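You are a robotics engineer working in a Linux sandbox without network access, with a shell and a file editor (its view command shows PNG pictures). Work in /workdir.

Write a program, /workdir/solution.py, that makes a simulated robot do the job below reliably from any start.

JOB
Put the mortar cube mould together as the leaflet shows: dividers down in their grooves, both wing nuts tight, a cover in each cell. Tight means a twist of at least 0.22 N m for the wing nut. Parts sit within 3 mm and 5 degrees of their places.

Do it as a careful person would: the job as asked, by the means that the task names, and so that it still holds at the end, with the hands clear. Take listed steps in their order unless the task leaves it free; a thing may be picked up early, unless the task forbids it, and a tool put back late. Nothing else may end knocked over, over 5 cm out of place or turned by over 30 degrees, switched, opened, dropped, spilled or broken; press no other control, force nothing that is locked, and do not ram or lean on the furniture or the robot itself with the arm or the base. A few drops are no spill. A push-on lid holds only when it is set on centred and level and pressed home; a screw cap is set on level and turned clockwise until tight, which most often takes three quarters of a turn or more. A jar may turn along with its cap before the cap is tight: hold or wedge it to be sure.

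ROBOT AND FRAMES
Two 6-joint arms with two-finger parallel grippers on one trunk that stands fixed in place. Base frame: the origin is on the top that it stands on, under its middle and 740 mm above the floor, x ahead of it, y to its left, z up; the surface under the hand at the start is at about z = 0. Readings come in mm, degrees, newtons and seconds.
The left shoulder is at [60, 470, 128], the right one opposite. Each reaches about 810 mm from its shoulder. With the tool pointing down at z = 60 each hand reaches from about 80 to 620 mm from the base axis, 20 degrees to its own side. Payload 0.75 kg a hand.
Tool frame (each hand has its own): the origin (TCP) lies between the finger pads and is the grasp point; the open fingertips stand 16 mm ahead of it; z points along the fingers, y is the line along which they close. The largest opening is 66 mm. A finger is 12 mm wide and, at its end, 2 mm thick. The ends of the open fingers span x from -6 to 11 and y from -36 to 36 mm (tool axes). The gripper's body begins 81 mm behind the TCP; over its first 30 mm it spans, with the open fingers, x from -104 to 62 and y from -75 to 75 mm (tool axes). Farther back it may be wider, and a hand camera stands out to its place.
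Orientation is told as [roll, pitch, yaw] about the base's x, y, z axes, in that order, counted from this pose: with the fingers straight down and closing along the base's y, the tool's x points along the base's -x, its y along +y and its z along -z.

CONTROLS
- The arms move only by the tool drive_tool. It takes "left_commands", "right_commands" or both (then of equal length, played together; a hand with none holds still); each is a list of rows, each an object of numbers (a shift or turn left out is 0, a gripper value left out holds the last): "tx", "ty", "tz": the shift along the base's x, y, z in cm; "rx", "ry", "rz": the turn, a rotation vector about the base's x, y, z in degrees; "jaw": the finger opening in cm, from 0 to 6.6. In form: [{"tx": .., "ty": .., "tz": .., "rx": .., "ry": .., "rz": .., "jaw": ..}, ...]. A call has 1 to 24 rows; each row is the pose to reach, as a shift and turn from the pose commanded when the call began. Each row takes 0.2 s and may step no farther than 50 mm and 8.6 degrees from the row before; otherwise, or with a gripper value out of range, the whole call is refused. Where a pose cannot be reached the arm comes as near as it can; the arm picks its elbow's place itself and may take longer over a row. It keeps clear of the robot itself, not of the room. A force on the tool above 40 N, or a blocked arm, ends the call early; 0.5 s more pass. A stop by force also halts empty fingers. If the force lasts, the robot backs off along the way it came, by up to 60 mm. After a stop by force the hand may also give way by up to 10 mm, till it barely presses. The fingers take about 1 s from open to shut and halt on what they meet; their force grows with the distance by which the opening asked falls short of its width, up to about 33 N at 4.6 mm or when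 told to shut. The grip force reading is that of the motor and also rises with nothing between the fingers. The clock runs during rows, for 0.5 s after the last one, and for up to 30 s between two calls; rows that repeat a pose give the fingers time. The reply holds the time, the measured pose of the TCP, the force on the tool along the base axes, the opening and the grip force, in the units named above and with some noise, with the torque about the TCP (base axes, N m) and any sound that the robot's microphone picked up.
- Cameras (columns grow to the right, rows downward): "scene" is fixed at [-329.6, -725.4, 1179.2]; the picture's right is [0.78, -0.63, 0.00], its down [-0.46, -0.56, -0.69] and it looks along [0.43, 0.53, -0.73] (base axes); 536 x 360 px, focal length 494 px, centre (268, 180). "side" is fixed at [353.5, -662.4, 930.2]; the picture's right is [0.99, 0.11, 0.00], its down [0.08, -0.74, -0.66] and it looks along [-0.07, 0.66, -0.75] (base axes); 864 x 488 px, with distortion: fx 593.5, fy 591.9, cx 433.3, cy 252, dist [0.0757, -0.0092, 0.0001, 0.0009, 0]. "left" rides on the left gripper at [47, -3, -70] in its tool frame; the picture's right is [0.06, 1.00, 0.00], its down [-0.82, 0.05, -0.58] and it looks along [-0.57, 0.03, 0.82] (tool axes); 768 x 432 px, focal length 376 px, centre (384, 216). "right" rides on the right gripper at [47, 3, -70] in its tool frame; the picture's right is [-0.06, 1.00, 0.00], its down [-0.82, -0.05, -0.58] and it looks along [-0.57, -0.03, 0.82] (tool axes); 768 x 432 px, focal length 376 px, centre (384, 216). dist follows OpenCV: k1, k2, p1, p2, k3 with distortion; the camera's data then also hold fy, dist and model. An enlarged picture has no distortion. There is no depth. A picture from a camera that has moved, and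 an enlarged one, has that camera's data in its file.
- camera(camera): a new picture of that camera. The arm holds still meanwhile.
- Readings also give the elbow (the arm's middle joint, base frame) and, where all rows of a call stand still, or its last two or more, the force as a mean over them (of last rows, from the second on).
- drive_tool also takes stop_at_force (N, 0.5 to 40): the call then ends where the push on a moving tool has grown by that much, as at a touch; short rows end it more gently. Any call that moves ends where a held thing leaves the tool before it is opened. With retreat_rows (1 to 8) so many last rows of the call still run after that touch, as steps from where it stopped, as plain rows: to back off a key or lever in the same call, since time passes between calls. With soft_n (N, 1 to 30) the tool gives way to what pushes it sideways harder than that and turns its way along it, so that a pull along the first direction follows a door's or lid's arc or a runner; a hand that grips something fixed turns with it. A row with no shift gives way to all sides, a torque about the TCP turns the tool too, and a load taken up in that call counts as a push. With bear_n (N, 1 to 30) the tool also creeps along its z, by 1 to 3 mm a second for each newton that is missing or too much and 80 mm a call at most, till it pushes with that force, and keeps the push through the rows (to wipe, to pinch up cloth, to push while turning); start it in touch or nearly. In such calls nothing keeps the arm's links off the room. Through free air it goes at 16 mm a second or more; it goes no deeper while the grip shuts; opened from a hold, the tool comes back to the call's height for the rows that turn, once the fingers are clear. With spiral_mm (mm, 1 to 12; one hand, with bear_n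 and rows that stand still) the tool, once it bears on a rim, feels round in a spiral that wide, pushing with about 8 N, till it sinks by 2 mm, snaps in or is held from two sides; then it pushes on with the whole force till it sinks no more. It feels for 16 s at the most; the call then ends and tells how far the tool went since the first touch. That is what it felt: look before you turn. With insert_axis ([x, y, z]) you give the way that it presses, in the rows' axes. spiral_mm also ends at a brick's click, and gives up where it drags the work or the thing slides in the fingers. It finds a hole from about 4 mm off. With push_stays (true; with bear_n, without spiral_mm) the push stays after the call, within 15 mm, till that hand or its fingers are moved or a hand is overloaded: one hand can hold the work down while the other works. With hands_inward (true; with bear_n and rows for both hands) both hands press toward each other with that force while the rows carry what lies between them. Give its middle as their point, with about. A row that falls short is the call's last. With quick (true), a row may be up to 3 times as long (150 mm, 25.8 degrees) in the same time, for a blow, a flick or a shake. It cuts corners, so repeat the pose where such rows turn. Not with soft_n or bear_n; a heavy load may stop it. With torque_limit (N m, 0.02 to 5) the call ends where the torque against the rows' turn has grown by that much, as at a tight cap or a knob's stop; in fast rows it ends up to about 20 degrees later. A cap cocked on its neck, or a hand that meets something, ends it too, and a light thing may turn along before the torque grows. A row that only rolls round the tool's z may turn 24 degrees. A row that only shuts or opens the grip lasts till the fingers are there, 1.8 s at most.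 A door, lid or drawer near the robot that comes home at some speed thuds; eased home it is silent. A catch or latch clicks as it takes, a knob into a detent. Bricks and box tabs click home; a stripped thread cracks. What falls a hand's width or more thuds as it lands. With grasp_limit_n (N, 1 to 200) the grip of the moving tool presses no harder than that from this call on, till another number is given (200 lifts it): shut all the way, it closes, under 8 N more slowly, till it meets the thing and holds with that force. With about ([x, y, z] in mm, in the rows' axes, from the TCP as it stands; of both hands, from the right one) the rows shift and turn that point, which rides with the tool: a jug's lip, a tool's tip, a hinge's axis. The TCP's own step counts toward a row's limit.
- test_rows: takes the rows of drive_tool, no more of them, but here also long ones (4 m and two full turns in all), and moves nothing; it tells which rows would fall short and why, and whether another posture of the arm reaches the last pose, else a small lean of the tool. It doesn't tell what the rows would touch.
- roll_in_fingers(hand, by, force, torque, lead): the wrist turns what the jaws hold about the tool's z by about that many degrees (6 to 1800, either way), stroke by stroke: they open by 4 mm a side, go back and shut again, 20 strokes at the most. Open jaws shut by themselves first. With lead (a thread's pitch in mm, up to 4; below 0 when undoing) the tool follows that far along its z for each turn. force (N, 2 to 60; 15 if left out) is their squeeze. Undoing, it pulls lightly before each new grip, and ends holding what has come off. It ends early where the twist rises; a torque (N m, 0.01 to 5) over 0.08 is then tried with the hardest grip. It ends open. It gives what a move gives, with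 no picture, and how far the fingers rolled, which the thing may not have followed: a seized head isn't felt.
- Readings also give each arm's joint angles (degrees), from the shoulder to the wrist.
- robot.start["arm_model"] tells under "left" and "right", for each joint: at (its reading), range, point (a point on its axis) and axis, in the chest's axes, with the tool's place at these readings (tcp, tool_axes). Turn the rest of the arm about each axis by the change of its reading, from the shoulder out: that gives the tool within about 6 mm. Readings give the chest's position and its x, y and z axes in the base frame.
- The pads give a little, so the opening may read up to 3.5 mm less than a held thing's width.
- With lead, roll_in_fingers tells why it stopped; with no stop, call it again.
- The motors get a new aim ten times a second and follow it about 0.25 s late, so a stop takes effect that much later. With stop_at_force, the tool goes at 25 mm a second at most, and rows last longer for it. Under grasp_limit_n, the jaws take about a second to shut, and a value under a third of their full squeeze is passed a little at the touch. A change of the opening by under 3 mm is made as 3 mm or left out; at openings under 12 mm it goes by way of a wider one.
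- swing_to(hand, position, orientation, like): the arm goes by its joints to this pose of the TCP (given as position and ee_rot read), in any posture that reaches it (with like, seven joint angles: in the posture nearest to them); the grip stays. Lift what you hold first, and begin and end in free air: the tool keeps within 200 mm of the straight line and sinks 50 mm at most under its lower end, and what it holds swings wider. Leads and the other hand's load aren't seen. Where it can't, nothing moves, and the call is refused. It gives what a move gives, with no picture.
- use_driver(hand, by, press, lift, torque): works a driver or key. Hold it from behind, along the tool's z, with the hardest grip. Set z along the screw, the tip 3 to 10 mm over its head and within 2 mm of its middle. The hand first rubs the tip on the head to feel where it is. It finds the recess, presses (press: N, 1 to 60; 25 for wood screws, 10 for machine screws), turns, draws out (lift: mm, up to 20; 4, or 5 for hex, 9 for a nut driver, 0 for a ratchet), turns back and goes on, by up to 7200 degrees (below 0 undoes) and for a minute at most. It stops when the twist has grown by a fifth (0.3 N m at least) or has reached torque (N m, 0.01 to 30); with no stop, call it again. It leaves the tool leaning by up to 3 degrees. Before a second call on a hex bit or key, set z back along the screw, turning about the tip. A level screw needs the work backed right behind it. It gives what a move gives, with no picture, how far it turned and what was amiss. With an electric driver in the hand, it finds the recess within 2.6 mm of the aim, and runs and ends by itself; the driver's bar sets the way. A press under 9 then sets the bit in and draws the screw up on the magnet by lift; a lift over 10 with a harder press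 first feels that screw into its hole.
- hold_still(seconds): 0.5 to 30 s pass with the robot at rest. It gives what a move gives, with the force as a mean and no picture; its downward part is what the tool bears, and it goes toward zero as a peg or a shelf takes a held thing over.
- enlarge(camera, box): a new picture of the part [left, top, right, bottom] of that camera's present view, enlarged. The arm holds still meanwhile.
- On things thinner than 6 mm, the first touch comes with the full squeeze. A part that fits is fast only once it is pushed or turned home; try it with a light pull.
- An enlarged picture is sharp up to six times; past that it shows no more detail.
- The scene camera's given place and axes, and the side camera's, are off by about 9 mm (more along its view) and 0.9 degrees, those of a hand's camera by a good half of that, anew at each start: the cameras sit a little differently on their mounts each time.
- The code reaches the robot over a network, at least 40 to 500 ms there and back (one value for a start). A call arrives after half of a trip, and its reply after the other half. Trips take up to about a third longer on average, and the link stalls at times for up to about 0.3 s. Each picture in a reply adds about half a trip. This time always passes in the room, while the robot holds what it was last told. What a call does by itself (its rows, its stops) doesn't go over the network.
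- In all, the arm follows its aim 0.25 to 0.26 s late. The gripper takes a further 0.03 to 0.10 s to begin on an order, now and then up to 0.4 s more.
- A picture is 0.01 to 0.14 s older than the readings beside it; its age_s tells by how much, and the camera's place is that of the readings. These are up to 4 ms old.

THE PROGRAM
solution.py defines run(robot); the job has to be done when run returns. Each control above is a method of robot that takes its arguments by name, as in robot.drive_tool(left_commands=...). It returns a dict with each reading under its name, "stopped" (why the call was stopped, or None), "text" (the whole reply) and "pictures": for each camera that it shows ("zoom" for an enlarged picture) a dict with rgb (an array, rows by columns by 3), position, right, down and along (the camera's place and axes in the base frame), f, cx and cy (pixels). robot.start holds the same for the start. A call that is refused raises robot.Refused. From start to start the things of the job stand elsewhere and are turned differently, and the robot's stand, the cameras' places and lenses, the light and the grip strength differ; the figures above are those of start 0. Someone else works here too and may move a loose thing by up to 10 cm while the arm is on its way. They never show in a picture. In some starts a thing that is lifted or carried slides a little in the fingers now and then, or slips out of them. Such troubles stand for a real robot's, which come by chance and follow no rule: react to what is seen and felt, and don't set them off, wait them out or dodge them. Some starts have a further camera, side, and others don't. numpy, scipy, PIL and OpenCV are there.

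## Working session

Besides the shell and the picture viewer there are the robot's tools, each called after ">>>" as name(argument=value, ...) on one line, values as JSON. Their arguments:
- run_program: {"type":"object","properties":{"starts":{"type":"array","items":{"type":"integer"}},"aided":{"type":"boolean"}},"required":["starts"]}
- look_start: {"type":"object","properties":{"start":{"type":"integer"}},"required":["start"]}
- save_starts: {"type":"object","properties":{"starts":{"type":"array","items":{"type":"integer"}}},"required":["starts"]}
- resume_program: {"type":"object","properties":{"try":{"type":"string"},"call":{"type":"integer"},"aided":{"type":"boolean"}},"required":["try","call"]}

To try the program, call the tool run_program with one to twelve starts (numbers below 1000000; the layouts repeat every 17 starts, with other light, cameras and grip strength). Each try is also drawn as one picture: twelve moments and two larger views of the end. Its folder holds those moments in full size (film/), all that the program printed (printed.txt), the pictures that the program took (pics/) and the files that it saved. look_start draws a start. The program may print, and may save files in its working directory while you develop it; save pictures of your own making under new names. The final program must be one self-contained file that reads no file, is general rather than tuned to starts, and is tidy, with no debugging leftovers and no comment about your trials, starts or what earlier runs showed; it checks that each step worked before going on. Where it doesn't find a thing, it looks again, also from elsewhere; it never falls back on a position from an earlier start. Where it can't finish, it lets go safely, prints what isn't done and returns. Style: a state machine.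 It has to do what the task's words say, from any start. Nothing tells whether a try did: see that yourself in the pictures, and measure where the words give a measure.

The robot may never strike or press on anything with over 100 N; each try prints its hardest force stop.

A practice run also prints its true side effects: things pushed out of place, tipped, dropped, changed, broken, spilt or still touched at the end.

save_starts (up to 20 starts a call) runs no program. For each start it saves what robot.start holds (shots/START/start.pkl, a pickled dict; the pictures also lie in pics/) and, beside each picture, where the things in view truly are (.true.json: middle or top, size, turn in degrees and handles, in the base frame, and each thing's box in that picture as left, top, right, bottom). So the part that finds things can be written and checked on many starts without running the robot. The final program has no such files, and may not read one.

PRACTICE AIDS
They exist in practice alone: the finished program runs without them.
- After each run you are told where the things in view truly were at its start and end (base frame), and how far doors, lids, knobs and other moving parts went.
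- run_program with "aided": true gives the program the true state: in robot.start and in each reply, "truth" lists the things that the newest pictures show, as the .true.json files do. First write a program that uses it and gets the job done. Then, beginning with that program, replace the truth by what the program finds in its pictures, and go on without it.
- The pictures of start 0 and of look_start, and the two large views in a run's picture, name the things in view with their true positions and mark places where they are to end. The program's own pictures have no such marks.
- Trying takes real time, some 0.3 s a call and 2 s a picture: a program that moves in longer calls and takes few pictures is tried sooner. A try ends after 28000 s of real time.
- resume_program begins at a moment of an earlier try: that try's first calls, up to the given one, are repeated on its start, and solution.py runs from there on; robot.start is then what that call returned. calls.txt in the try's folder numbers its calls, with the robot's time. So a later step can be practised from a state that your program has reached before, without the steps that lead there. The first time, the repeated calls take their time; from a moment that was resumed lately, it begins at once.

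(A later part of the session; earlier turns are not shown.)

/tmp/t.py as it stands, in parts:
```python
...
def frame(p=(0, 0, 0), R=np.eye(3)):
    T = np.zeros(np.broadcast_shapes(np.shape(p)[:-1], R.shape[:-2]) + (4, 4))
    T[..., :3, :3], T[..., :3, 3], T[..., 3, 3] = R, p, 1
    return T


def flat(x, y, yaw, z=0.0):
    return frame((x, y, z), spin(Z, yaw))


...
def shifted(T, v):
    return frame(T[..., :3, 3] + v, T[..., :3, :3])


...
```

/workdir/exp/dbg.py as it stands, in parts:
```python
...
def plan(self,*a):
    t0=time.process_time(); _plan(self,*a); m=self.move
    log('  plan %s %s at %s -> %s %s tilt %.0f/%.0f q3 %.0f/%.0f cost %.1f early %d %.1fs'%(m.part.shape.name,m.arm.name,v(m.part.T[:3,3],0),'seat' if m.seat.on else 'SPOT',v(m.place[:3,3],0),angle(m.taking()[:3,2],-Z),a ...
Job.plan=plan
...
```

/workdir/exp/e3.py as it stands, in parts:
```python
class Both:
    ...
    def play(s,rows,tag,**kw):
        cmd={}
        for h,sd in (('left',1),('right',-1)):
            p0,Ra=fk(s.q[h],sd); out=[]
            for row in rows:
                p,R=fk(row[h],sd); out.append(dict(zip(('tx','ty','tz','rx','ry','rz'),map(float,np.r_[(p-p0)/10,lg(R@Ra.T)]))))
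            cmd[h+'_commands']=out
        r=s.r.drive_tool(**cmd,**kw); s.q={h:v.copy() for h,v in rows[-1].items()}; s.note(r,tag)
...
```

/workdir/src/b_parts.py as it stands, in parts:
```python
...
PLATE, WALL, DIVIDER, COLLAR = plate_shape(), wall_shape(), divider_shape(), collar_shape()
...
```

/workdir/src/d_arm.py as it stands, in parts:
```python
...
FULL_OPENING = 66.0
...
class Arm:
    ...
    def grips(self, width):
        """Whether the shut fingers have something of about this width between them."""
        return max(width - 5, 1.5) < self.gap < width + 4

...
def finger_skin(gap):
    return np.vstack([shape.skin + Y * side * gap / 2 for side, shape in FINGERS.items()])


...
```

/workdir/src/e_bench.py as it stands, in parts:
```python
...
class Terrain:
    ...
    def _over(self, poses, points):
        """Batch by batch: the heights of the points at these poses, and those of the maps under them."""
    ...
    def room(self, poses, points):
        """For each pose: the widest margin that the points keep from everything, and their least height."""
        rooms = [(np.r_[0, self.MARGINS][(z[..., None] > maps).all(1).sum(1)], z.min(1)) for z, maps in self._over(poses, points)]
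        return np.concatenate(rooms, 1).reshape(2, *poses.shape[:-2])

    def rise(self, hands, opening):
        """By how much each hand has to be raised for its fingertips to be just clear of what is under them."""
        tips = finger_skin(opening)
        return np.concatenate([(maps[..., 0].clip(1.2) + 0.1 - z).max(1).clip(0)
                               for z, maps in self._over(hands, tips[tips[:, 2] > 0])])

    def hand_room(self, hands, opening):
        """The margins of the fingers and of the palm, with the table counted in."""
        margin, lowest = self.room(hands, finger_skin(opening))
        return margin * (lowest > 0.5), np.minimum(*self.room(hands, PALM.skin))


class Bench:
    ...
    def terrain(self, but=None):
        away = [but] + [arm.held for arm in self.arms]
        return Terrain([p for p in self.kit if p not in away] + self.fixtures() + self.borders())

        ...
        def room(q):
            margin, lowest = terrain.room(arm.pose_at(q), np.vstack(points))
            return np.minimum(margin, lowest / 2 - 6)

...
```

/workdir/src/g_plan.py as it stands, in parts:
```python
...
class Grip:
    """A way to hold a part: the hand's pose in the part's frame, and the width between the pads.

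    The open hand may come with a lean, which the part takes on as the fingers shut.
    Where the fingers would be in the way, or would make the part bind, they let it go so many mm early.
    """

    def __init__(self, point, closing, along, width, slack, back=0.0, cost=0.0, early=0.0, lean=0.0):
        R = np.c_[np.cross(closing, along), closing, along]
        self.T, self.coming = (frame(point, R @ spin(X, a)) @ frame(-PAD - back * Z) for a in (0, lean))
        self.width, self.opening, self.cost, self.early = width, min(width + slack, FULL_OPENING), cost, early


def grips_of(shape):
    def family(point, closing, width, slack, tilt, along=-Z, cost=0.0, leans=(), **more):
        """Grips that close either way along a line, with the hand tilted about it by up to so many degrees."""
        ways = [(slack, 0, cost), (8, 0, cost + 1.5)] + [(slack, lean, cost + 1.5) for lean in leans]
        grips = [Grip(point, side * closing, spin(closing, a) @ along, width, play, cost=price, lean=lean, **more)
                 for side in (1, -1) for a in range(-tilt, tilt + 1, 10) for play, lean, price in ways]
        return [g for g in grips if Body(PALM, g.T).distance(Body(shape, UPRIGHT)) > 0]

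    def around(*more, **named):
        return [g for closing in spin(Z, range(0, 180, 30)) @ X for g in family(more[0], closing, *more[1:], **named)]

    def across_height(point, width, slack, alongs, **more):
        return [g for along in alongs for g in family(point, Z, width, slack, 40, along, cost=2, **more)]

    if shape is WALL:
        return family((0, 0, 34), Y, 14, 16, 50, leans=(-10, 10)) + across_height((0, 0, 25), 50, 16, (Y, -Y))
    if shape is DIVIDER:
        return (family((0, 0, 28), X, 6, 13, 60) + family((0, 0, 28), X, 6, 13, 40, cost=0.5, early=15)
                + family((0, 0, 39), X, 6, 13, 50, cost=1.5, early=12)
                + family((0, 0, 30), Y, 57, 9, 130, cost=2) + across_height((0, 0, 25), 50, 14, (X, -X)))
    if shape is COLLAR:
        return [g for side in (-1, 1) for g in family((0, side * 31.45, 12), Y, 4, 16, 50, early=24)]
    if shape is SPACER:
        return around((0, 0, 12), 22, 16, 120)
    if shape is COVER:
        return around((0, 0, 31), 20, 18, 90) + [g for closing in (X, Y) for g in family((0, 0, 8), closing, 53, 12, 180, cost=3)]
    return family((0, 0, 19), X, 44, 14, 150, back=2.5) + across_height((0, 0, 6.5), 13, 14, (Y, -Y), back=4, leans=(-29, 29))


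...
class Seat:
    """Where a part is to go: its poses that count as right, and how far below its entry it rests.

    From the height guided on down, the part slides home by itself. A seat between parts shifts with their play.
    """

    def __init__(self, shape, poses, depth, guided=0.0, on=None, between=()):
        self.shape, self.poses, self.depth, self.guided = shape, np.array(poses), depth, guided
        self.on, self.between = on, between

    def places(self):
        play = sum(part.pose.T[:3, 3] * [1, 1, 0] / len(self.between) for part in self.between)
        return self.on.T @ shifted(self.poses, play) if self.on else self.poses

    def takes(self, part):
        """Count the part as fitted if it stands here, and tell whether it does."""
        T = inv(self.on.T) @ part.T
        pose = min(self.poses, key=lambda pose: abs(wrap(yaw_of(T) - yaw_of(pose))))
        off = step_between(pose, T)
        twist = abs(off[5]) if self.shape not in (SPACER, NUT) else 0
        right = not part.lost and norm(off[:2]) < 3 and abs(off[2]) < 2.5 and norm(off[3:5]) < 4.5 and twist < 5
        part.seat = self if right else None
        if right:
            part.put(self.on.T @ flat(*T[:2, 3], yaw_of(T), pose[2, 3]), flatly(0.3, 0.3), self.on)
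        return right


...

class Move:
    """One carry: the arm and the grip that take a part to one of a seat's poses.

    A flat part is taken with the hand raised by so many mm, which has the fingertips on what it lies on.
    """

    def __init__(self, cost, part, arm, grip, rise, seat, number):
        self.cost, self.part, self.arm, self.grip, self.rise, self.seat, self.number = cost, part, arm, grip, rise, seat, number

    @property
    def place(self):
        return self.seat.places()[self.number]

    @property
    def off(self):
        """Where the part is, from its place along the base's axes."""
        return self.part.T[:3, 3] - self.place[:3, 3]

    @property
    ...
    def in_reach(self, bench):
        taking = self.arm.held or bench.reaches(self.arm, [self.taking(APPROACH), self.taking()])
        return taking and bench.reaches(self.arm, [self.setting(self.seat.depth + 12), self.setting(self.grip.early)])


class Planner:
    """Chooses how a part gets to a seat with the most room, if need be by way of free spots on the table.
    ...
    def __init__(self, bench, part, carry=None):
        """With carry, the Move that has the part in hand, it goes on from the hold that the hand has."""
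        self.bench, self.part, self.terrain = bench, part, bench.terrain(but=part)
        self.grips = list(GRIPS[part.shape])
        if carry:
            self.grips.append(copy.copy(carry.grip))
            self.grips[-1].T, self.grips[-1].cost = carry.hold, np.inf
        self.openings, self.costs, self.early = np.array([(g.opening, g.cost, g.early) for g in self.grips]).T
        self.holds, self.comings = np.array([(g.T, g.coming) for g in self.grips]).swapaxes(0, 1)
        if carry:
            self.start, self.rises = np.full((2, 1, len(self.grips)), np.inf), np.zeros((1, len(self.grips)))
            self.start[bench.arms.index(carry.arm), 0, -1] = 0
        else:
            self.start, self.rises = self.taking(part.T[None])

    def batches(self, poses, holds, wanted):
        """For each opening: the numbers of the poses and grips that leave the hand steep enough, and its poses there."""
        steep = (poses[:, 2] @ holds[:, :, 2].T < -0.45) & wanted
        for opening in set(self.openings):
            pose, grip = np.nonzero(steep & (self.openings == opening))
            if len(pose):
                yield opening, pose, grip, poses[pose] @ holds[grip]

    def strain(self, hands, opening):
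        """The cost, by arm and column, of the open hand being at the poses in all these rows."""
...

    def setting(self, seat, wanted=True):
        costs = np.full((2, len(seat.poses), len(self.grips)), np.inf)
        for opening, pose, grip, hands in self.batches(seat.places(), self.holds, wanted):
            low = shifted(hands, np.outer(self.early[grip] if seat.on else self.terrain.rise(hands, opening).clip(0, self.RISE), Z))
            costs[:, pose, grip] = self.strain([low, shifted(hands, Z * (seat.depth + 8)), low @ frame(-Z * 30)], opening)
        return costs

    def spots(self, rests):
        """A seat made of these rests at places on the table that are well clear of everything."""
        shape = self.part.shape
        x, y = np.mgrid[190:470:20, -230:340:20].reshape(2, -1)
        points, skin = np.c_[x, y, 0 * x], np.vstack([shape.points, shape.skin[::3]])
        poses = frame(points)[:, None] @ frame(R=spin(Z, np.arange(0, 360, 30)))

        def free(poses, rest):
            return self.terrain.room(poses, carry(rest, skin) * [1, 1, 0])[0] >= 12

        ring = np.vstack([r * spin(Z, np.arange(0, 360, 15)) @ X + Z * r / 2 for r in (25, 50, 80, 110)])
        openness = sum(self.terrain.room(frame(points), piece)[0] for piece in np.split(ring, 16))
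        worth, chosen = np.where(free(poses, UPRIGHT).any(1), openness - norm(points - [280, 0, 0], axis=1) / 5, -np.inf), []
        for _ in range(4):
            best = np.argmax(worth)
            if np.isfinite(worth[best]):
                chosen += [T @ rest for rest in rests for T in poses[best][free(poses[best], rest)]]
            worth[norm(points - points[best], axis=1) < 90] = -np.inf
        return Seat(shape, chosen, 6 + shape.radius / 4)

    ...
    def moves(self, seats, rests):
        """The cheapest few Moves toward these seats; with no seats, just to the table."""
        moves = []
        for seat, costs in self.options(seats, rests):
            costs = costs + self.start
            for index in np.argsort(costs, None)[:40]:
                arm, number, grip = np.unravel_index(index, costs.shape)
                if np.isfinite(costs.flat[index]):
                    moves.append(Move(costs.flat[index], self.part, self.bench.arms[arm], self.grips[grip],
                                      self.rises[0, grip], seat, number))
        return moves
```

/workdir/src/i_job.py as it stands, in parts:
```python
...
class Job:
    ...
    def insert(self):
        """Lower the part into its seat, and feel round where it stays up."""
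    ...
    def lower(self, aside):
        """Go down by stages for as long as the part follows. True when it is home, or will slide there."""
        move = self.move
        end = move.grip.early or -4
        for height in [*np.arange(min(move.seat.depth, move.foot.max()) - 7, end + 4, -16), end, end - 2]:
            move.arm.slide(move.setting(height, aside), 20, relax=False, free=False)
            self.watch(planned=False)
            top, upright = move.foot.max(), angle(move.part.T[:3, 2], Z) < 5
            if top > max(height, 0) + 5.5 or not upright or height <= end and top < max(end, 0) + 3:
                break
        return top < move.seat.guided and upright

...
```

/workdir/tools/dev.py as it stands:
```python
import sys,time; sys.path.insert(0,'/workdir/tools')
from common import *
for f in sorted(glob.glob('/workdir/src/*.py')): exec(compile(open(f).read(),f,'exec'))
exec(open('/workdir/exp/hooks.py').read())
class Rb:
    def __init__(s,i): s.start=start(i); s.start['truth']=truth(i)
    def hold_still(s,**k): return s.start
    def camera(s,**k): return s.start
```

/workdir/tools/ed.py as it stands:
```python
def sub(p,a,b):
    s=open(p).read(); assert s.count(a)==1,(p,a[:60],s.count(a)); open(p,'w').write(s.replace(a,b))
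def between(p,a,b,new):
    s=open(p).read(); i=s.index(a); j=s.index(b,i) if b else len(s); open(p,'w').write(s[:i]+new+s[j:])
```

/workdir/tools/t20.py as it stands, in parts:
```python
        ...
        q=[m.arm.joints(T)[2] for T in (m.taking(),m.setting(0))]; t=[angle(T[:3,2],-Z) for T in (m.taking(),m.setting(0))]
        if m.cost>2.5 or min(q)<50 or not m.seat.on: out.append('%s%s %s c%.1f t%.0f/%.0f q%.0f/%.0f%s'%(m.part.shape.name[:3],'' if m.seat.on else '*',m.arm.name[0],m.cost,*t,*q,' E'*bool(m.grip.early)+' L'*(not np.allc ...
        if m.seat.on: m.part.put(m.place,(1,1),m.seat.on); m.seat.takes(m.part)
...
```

```bash
cd /workdir; python - <<'E'
import sys; sys.path.insert(0,'tools')
from ed import *
p='src/e_bench.py'
between(p,"    def rise(self","    def hand_room(",'''    def rise(self, hands, opening):
        """By how much each hand has to be raised for its fingers to be just clear of what is under them."""
        return np.concatenate([(maps[..., 0].clip(1.2) + 0.1 - z).max(1).clip(0)
                               for z, maps in self._over(hands, finger_skin(opening))])

''')
p='src/g_plan.py'
sub(p,"""    Where the fingers would be in the way, or would make the part bind, they let it go so many mm early.
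""","")
sub(p,"cost=0.0, early=0.0, lean=0.0):","cost=0.0, lean=0.0):")
sub(p,"self.width, self.opening, self.cost, self.early = width, min(width + slack, FULL_OPENING), cost, early","self.width, self.opening, self.cost = width, min(width + slack, FULL_OPENING), cost")
sub(p,"""(family((0, 0, 28), X, 6, 13, 60) + family((0, 0, 28), X, 6, 13, 40, cost=0.5, early=15)
                + family((0, 0, 39), X, 6, 13, 50, cost=1.5, early=12)
""","""(family((0, 0, 28), X, 6, 13, 60) + family((0, 0, 39), X, 6, 13, 50, cost=1.5)
""")
sub(p,", 4, 16, 50, early=24)",", 4, 16, 50)")
sub(p,"""    From the height guided on down, the part slides home by itself. A seat between parts shifts with their play.
""","""    From the height guided on down, the part slides home by itself; the fingers may let it go early where they
    would be in the way, and must where they would make it bind. A seat between parts shifts with their play.
""")
sub(p,"""        self.on, self.between = on, between
""","""        self.on, self.between = on, between
        self.early = (24 if shape is COLLAR else 0, max(guided - 4, 0)) if on else (0, Planner.RISE)
""")
between(p,"class Move:","    @property\n    def place",'''class Move:
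    """One carry: the arm and the grip that take a part to one of a seat's poses.

    The hand takes it so many mm higher (rise) and lets it go so many mm higher (early) for the fingers to have room.
    """

    def __init__(self, cost, part, arm, grip, seat, number, rise, early):
        self.cost, self.part, self.arm, self.grip = cost, part, arm, grip
        self.seat, self.number, self.rise, self.early = seat, number, rise, early

''')
sub(p,"self.setting(self.grip.early)])","self.setting(self.early)])")
sub(p,"self.openings, self.costs, self.early = np.array([(g.opening, g.cost, g.early) for g in self.grips]).T","self.openings, self.costs = np.array([(g.opening, g.cost) for g in self.grips]).T")
between(p,"    def setting(self, seat, wanted=True):","    def spots(",'''    def early(self, seat, hands, opening):
        rise = self.terrain.rise(hands, opening)
        return np.clip(rise + 3 * (rise > 0), *seat.early)

    def setting(self, seat, wanted=True):
        costs = np.full((2, len(seat.poses), len(self.grips)), np.inf)
        for opening, pose, grip, hands in self.batches(seat.places(), self.holds, wanted):
            early = self.early(seat, hands, opening)
            low, high = shifted(hands, np.outer(early, Z)), shifted(hands, Z * (seat.depth + 8))
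            costs[:, pose, grip] = self.strain([low, high, low @ frame(-Z * 30)], opening) + (early - seat.early[0]) / 12
        return costs

''')
between(p,"                    moves.append(Move(","        return moves",'''                    early = self.early(seat, seat.places()[[number]] @ self.holds[grip], self.openings[grip])[0]
                    moves.append(Move(costs.flat[index], self.part, self.bench.arms[arm], self.grips[grip], seat, number,
                                      self.rises[0, grip], early))
''')
sub('src/i_job.py',"end = move.grip.early or -4","end = move.early or -4")
sub('exp/dbg.py',"m.grip.early","m.early")
sub('tools/t20.py',"' E'*bool(m.grip.early)","' E%d'%m.early*bool(m.early)")
E
cd tools; time (OMP_NUM_THREADS=1 python t20.py 14 2 9 > /tmp/a.txt 2>&1 & OMP_NUM_THREADS=1 python t20.py 12 8 6 > /tmp/b.txt 2>&1; wait); cat /tmp/a.txt /tmp/b.txt | sed 's/ | W[lr] t[0-9]* q[0-9]* span[0-9]*//g' | cut -c1-420
```

```text
14 wal l c3.0 t30/30 q56/68 | div l c3.6 t0/0 q113/81 E14 | div* l c16.3 t0/0 q110/85 | div l c11.5 t60/60 q111/141 E24 | spa r c4.6 t30/30 q88/73 | win l c4.4 t40/50 q113/89 | win r c5.0 t30/60 q120/102
2 wal* r c8.1 t20/20 q55/105 | div l c3.0 t20/20 q139/104 E13 | div l c3.9 t20/20 q135/56 E13 | win l c4.4 t40/50 q134/102 | win l c5.8 t30/60 q102/75
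9 wal* r c7.3 t20/20 q59/87 | div l c3.1 t20/20 q128/103 E13 | div l c4.5 t30/30 q122/60 E16 | win r c5.3 t50/40 q141/89 | win* r c15.4 t20/25 q88/99 E10 | win l c6.8 t42/50 q112/110
12 wal* r c7.0 t10/10 q67/91 | div l c4.2 t20/20 q140/82 E10 | div l c4.4 t30/30 q142/69 E16 | spa l c3.3 t20/20 q69/99 | win* r c9.1 t0/57 q67/111 | win* l c14.4 t0/57 q69/128
8 div l c3.7 t10/10 q144/107 E13 | div l c3.7 t10/10 q145/125 E13 | col l c5.1 t40/40 q46/112 E24 | spa* r c7.3 t20/20 q70/64 | win l c4.3 t40/50 q116/107 | win* r c8.6 t10/47 q59/66
6 wal l c3.4 t30/30 q53/122 | div l c2.8 t20/20 q118/102 E13 | div l c3.0 t20/20 q124/84 E13 | col r c5.3 t30/30 q126/49 E24 | spa r c2.7 t10/10 q81/61 | spa l c3.1 t20/20 q94/106 | win r c4.2 t40/50 q112/80 | win* l c10.0 t0/57 q101/132
real	1m14.226s
user	2m15.464s
sys	0m1.770s
```

```bash
cd /workdir; ls; wc -l src/*.py; cat mk.sh; cat tools/t20.py
```

```text
backup
exp
mk.sh
pics
runs
shots
solution.py
src
start0
tools
view
   230 src/a_geometry.py
   215 src/b_parts.py
   302 src/c_vision.py
   129 src/c_vision_find.py
   319 src/d_arm.py
   372 src/e_bench.py
   247 src/g_plan.py
    99 src/h_wrench.py
   370 src/i_job.py
  2283 total
#!/bin/bash
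# mk.sh [experiment]: builds solution.py
cd /workdir
if [ -z "$1" ]; then cat src/*.py > solution.py; else cat src/*.py exp/hooks.py $(for e in "$@"; do echo exp/$e.py; done) > solution.py; fi
python -m py_compile solution.py && rm -rf __pycache__
from dev import *
class R3(Rb):
    Refused=KeyError
def job_for(k):
    r=R3(k); j=Job(r); b=j.bench; b.reaches=lambda *a:True
    tr=r.start['truth']; used=[]
    for t in tr:
        s=KIND.get(t['name'])
        if s and s is not DIVIDER and s is not RACK:
            p=next((p for p in b.all(s) if p.lost),None)
            if p: p.lay(true_T(t),1,1); b.mark(p,False)
    D=[t for t in tr if t['name']=='divider']; c=np.mean([t['centre'] for t in D],0)
    rack=b.all(RACK)[0]; rack.lay(flat(c[0],c[1],D[0]['yaw']),1,1); b.mark(rack,False)
    far=max(carry(p.T,p.shape.points)[:,0].max() for p in b.kit if not p.lost and -90<p.T[1,3]<300)
    b.leaflet=Body(LEAFLET,flat(max(535,far+16),100,0)); b.take_in(b.leaflet)
    return j
if __name__=='__main__':
  for k in map(int,sys.argv[1:]):
    j=job_for(k); b=j.bench; out=[]
    if b.missing(): out.append('MISSING %s'%[p.shape.name for p in b.missing()])
    try:
      while seats:=j.open_seats:
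        if seats[0].shape is COVER and not j.tight:
            for n in b.all(NUT):
                w=Wrench(b,n); out.append('W%s t%.0f q%.0f span%.0f'%(w.arm.name[0],angle(w.axis,-Z),w.arm.joints(w.hand(0))[2],w.high-w.low))
            j.tightened=3
        parts=[p for p in b.all(seats[0].shape) if not (p.seat or p.lost)]
        j.plan([Planner(b,p) for p in parts],seats); m=j.move
        q=[m.arm.joints(T)[2] for T in (m.taking(),m.setting(0))]; t=[angle(T[:3,2],-Z) for T in (m.taking(),m.setting(0))]
        if m.cost>2.5 or min(q)<50 or not m.seat.on: out.append('%s%s %s c%.1f t%.0f/%.0f q%.0f/%.0f%s'%(m.part.shape.name[:3],'' if m.seat.on else '*',m.arm.name[0],m.cost,*t,*q,' E%d'%m.early*bool(m.early)+' L'*(not np.allclose(m.grip.T,m.grip.coming))+' N'*(m.grip.opening-m.grip.width==8)))
        if m.seat.on: m.part.put(m.place,(1,1),m.seat.on); m.seat.takes(m.part)
        else: m.part.lay(m.place,1,1)
    except Trouble as e: out.append(str(e).upper())
    print(k,' | '.join(out))
```

```bash
cd /workdir; cat src/g_plan.py
```

```text
# ---------------------------------------------------------------- how to take a part and where to put it

PAD = np.array([4.0, 0, 8])
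APPROACH = 45.0


class Grip:
    """A way to hold a part: the hand's pose in the part's frame, and the width between the pads.

    The open hand may come with a lean, which the part takes on as the fingers shut.
    """

    def __init__(self, point, closing, along, width, slack, back=0.0, cost=0.0, lean=0.0):
        R = np.c_[np.cross(closing, along), closing, along]
        self.T, self.coming = (frame(point, R @ spin(X, a)) @ frame(-PAD - back * Z) for a in (0, lean))
        self.width, self.opening, self.cost = width, min(width + slack, FULL_OPENING), cost


def grips_of(shape):
    def family(point, closing, width, slack, tilt, along=-Z, cost=0.0, leans=(), **more):
        """Grips that close either way along a line, with the hand tilted about it by up to so many degrees."""
        ways = [(slack, 0, cost), (8, 0, cost + 1.5)] + [(slack, lean, cost + 1.5) for lean in leans]
        grips = [Grip(point, side * closing, spin(closing, a) @ along, width, play, cost=price, lean=lean, **more)
                 for side in (1, -1) for a in range(-tilt, tilt + 1, 10) for play, lean, price in ways]
        return [g for g in grips if Body(PALM, g.T).distance(Body(shape, UPRIGHT)) > 0]

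    def around(*more, **named):
        return [g for closing in spin(Z, range(0, 180, 30)) @ X for g in family(more[0], closing, *more[1:], **named)]

    def across_height(point, width, slack, alongs, **more):
        return [g for along in alongs for g in family(point, Z, width, slack, 40, along, cost=2, **more)]

    if shape is WALL:
        return family((0, 0, 34), Y, 14, 16, 50, leans=(-10, 10)) + across_height((0, 0, 25), 50, 16, (Y, -Y))
    if shape is DIVIDER:
        return (family((0, 0, 28), X, 6, 13, 60) + family((0, 0, 39), X, 6, 13, 50, cost=1.5)
                + family((0, 0, 30), Y, 57, 9, 130, cost=2) + across_height((0, 0, 25), 50, 14, (X, -X)))
    if shape is COLLAR:
        return [g for side in (-1, 1) for g in family((0, side * 31.45, 12), Y, 4, 16, 50)]
    if shape is SPACER:
        return around((0, 0, 12), 22, 16, 120)
    if shape is COVER:
        return around((0, 0, 31), 20, 18, 90) + [g for closing in (X, Y) for g in family((0, 0, 8), closing, 53, 12, 180, cost=3)]
    return family((0, 0, 19), X, 44, 14, 150, back=2.5) + across_height((0, 0, 6.5), 13, 14, (Y, -Y), back=4, leans=(-29, 29))


GRIPS = {shape: grips_of(shape) for shape in (WALL, DIVIDER, COLLAR, SPACER, COVER, NUT)}


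class Seat:
    """Where a part is to go: its poses that count as right, and how far below its entry it rests.

    From the height guided on down, the part slides home by itself; the fingers may let it go early where they
    would be in the way, and must where they would make it bind. A seat between parts shifts with their play.
    """

    def __init__(self, shape, poses, depth, guided=0.0, on=None, between=()):
        self.shape, self.poses, self.depth, self.guided = shape, np.array(poses), depth, guided
        self.on, self.between = on, between
        self.early = (24 if shape is COLLAR else 0, max(guided - 4, 0)) if on else (0, Planner.RISE)

    def places(self):
        play = sum(part.pose.T[:3, 3] * [1, 1, 0] / len(self.between) for part in self.between)
        return self.on.T @ shifted(self.poses, play) if self.on else self.poses

    def takes(self, part):
        """Count the part as fitted if it stands here, and tell whether it does."""
        T = inv(self.on.T) @ part.T
        pose = min(self.poses, key=lambda pose: abs(wrap(yaw_of(T) - yaw_of(pose))))
        off = step_between(pose, T)
        twist = abs(off[5]) if self.shape not in (SPACER, NUT) else 0
        right = not part.lost and norm(off[:2]) < 3 and abs(off[2]) < 2.5 and norm(off[3:5]) < 4.5 and twist < 5
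        part.seat = self if right else None
        if right:
            part.put(self.on.T @ flat(*T[:2, 3], yaw_of(T), pose[2, 3]), flatly(0.3, 0.3), self.on)
        return right


def leaflet_steps(plate, walls):
    """The seats on the plate, step by step."""
    def seats(shape, places, z, top, guided, step, between=()):
        return [Seat(shape, [flat(x, 0, yaw, z) for yaw in range(0, 360, step)], top - z, guided, plate.pose, between)
                for x in places]

    studs = (STUD_X, -STUD_X)
    return [[Seat(WALL, [flat(0, y, yaw, PLATE_TOP)], PIN_TOP - PLATE_TOP, 5, plate.pose)
             for y, yaw in ((PIN_Y, 0), (-PIN_Y, 180))],
            seats(DIVIDER, GROOVES, PLATE_TOP, WALL_TOP, 28, 180, walls),
            seats(COLLAR, [0], WALL_TOP, STUD_TOP, 30.5, 180),
            seats(SPACER, studs, LUG_TOP, STUD_TOP, 16, 15),
            seats(NUT, studs, THREAD_TOP, THREAD_TOP + 2, 2.5, 15),
            seats(COVER, CELLS, WALL_TOP - PLUG, WALL_TOP + 20, 3.5, 90, walls)]


class Move:
    """One carry: the arm and the grip that take a part to one of a seat's poses.

    The hand takes it so many mm higher (rise) and lets it go so many mm higher (early) for the fingers to have room.
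    """

    def __init__(self, cost, part, arm, grip, seat, number, rise, early):
        self.cost, self.part, self.arm, self.grip = cost, part, arm, grip
        self.seat, self.number, self.rise, self.early = seat, number, rise, early

    @property
    def place(self):
        return self.seat.places()[self.number]

    @property
    def off(self):
        """Where the part is, from its place along the base's axes."""
        return self.part.T[:3, 3] - self.place[:3, 3]

    @property
    def foot(self):
        """How high the corners of the part's foot are over its place."""
        points = self.part.shape.points
        return carry(inv(self.place) @ self.part.T, points[points[:, 2] < 0.1])[:, 2]

    @property
    def hold(self):
        """The hand's pose in the part's frame."""
        return inv(self.part.T) @ self.arm.hand.T

    def taking(self, back=0.0):
        return shifted(self.part.T @ self.grip.coming @ frame(-Z * back), Z * self.rise)

    def setting(self, height, aside=(0, 0)):
        """The hand's pose that has the part so high over its place."""
        return shifted(self.place, np.r_[aside, height]) @ (self.hold if self.arm.held else self.grip.T)

    def in_reach(self, bench):
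        taking = self.arm.held or bench.reaches(self.arm, [self.taking(APPROACH), self.taking()])
        return taking and bench.reaches(self.arm, [self.setting(self.seat.depth + 12), self.setting(self.early)])


class Planner:
    """Chooses how a part gets to a seat with the most room, if need be by way of free spots on the table.

    Its costs are arrays by arm, pose and grip, and infinite for what cannot be done.
    """

    RELAY, RISE = 4.0, 10.5

    def __init__(self, bench, part, carry=None):
        """With carry, the Move that has the part in hand, it goes on from the hold that the hand has."""
        self.bench, self.part, self.terrain = bench, part, bench.terrain(but=part)
        self.grips = list(GRIPS[part.shape])
        if carry:
            self.grips.append(copy.copy(carry.grip))
            self.grips[-1].T, self.grips[-1].cost = carry.hold, np.inf
        self.openings, self.costs = np.array([(g.opening, g.cost) for g in self.grips]).T
        self.holds, self.comings = np.array([(g.T, g.coming) for g in self.grips]).swapaxes(0, 1)
        if carry:
            self.start, self.rises = np.full((2, 1, len(self.grips)), np.inf), np.zeros((1, len(self.grips)))
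            self.start[bench.arms.index(carry.arm), 0, -1] = 0
        else:
            self.start, self.rises = self.taking(part.T[None])

    def batches(self, poses, holds, wanted):
        """For each opening: the numbers of the poses and grips that leave the hand steep enough, and its poses there."""
        steep = (poses[:, 2] @ holds[:, :, 2].T < -0.45) & wanted
        for opening in set(self.openings):
            pose, grip = np.nonzero(steep & (self.openings == opening))
            if len(pose):
                yield opening, pose, grip, poses[pose] @ holds[grip]

    def strain(self, hands, opening):
        """The cost, by arm and column, of the open hand being at the poses in all these rows."""
        hands = np.array(hands)
        costs = np.array([arm.strain(arm.joints(hands)).max(0) for arm in self.bench.arms])
        for hand in hands:
            chosen = np.isfinite(costs).any(0)
            fingers, palm = self.terrain.hand_room(hand[chosen], opening)
            cramped = ((3 / fingers.clip(1)) ** 2 + (12 / palm.clip(1)) ** 2) / len(hands)
            costs[:, chosen] += np.where((fingers < 1) | (palm < 4), np.inf, cramped)
        return costs + (np.degrees(np.arccos(-hands[0, :, 2, 2].clip(-1, 1))) / 35) ** 2

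    def taking(self, poses):
        """The costs of taking the part from these poses, and how far the hand is raised for it."""
        costs, rises = np.full((2, len(poses), len(self.grips)), np.inf), np.zeros((len(poses), len(self.grips)))
        for opening, pose, grip, hands in self.batches(poses, self.comings, np.isfinite(self.costs)):
            rise = self.terrain.rise(hands, opening)
            pose, grip, hands, rise = (column[rise < self.RISE] for column in (pose, grip, hands, rise))
            hands, rises[pose, grip] = shifted(hands, np.outer(rise, Z)), np.maximum(rise - 1, 0)
            costs[:, pose, grip] = self.strain([hands @ frame(-Z * back) for back in (0, 20, APPROACH)], opening) + (rise / 5) ** 2
        return self.costs + costs, rises

    def early(self, seat, hands, opening):
        rise = self.terrain.rise(hands, opening)
        return np.clip(rise + 3 * (rise > 0), *seat.early)

    def setting(self, seat, wanted=True):
        costs = np.full((2, len(seat.poses), len(self.grips)), np.inf)
        for opening, pose, grip, hands in self.batches(seat.places(), self.holds, wanted):
            early = self.early(seat, hands, opening)
            low, high = shifted(hands, np.outer(early, Z)), shifted(hands, Z * (seat.depth + 8))
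            costs[:, pose, grip] = self.strain([low, high, low @ frame(-Z * 30)], opening) + (early - seat.early[0]) / 12
        return costs

    def spots(self, rests):
        """A seat made of these rests at places on the table that are well clear of everything."""
        shape = self.part.shape
        x, y = np.mgrid[190:470:20, -230:340:20].reshape(2, -1)
        points, skin = np.c_[x, y, 0 * x], np.vstack([shape.points, shape.skin[::3]])
        poses = frame(points)[:, None] @ frame(R=spin(Z, np.arange(0, 360, 30)))

        def free(poses, rest):
            return self.terrain.room(poses, carry(rest, skin) * [1, 1, 0])[0] >= 12

        ring = np.vstack([r * spin(Z, np.arange(0, 360, 15)) @ X + Z * r / 2 for r in (25, 50, 80, 110)])
        openness = sum(self.terrain.room(frame(points), piece)[0] for piece in np.split(ring, 16))
        worth, chosen = np.where(free(poses, UPRIGHT).any(1), openness - norm(points - [280, 0, 0], axis=1) / 5, -np.inf), []
        for _ in range(4):
            best = np.argmax(worth)
            if np.isfinite(worth[best]):
                chosen += [T @ rest for rest in rests for T in poses[best][free(poses[best], rest)]]
            worth[norm(points - points[best], axis=1) < 90] = -np.inf
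        return Seat(shape, chosen, 6 + shape.radius / 4)

    def options(self, seats, rests):
        """Seats that the part may go to next, with the costs from there on; rests are those allowed on the way."""
        options = [(seat, self.setting(seat, bool(rests) or np.isfinite(self.start).any(0))) for seat in seats]
        if rests and len((spots := self.spots(rests)).poses):
            by_spot = setting = self.setting(spots)
            if seats:
                retaking = self.taking(np.array([settled(spots.shape, T)[0] for T in spots.poses]))[0]
                onward = np.min([costs.min(1, keepdims=True) for _, costs in options], 0)
                for _ in range(3):
                    by_spot = setting + self.RELAY + (retaking + onward).min((0, 2))[:, None]
                    onward = np.minimum(onward, by_spot.min(1, keepdims=True))
            options.append((spots, by_spot))
        return options

    def moves(self, seats, rests):
        """The cheapest few Moves toward these seats; with no seats, just to the table."""
        moves = []
        for seat, costs in self.options(seats, rests):
            costs = costs + self.start
            for index in np.argsort(costs, None)[:40]:
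                arm, number, grip = np.unravel_index(index, costs.shape)
                if np.isfinite(costs.flat[index]):
                    early = self.early(seat, seat.places()[[number]] @ self.holds[grip], self.openings[grip])[0]
                    moves.append(Move(costs.flat[index], self.part, self.bench.arms[arm], self.grips[grip], seat, number,
                                      self.rises[0, grip], early))
        return moves
```

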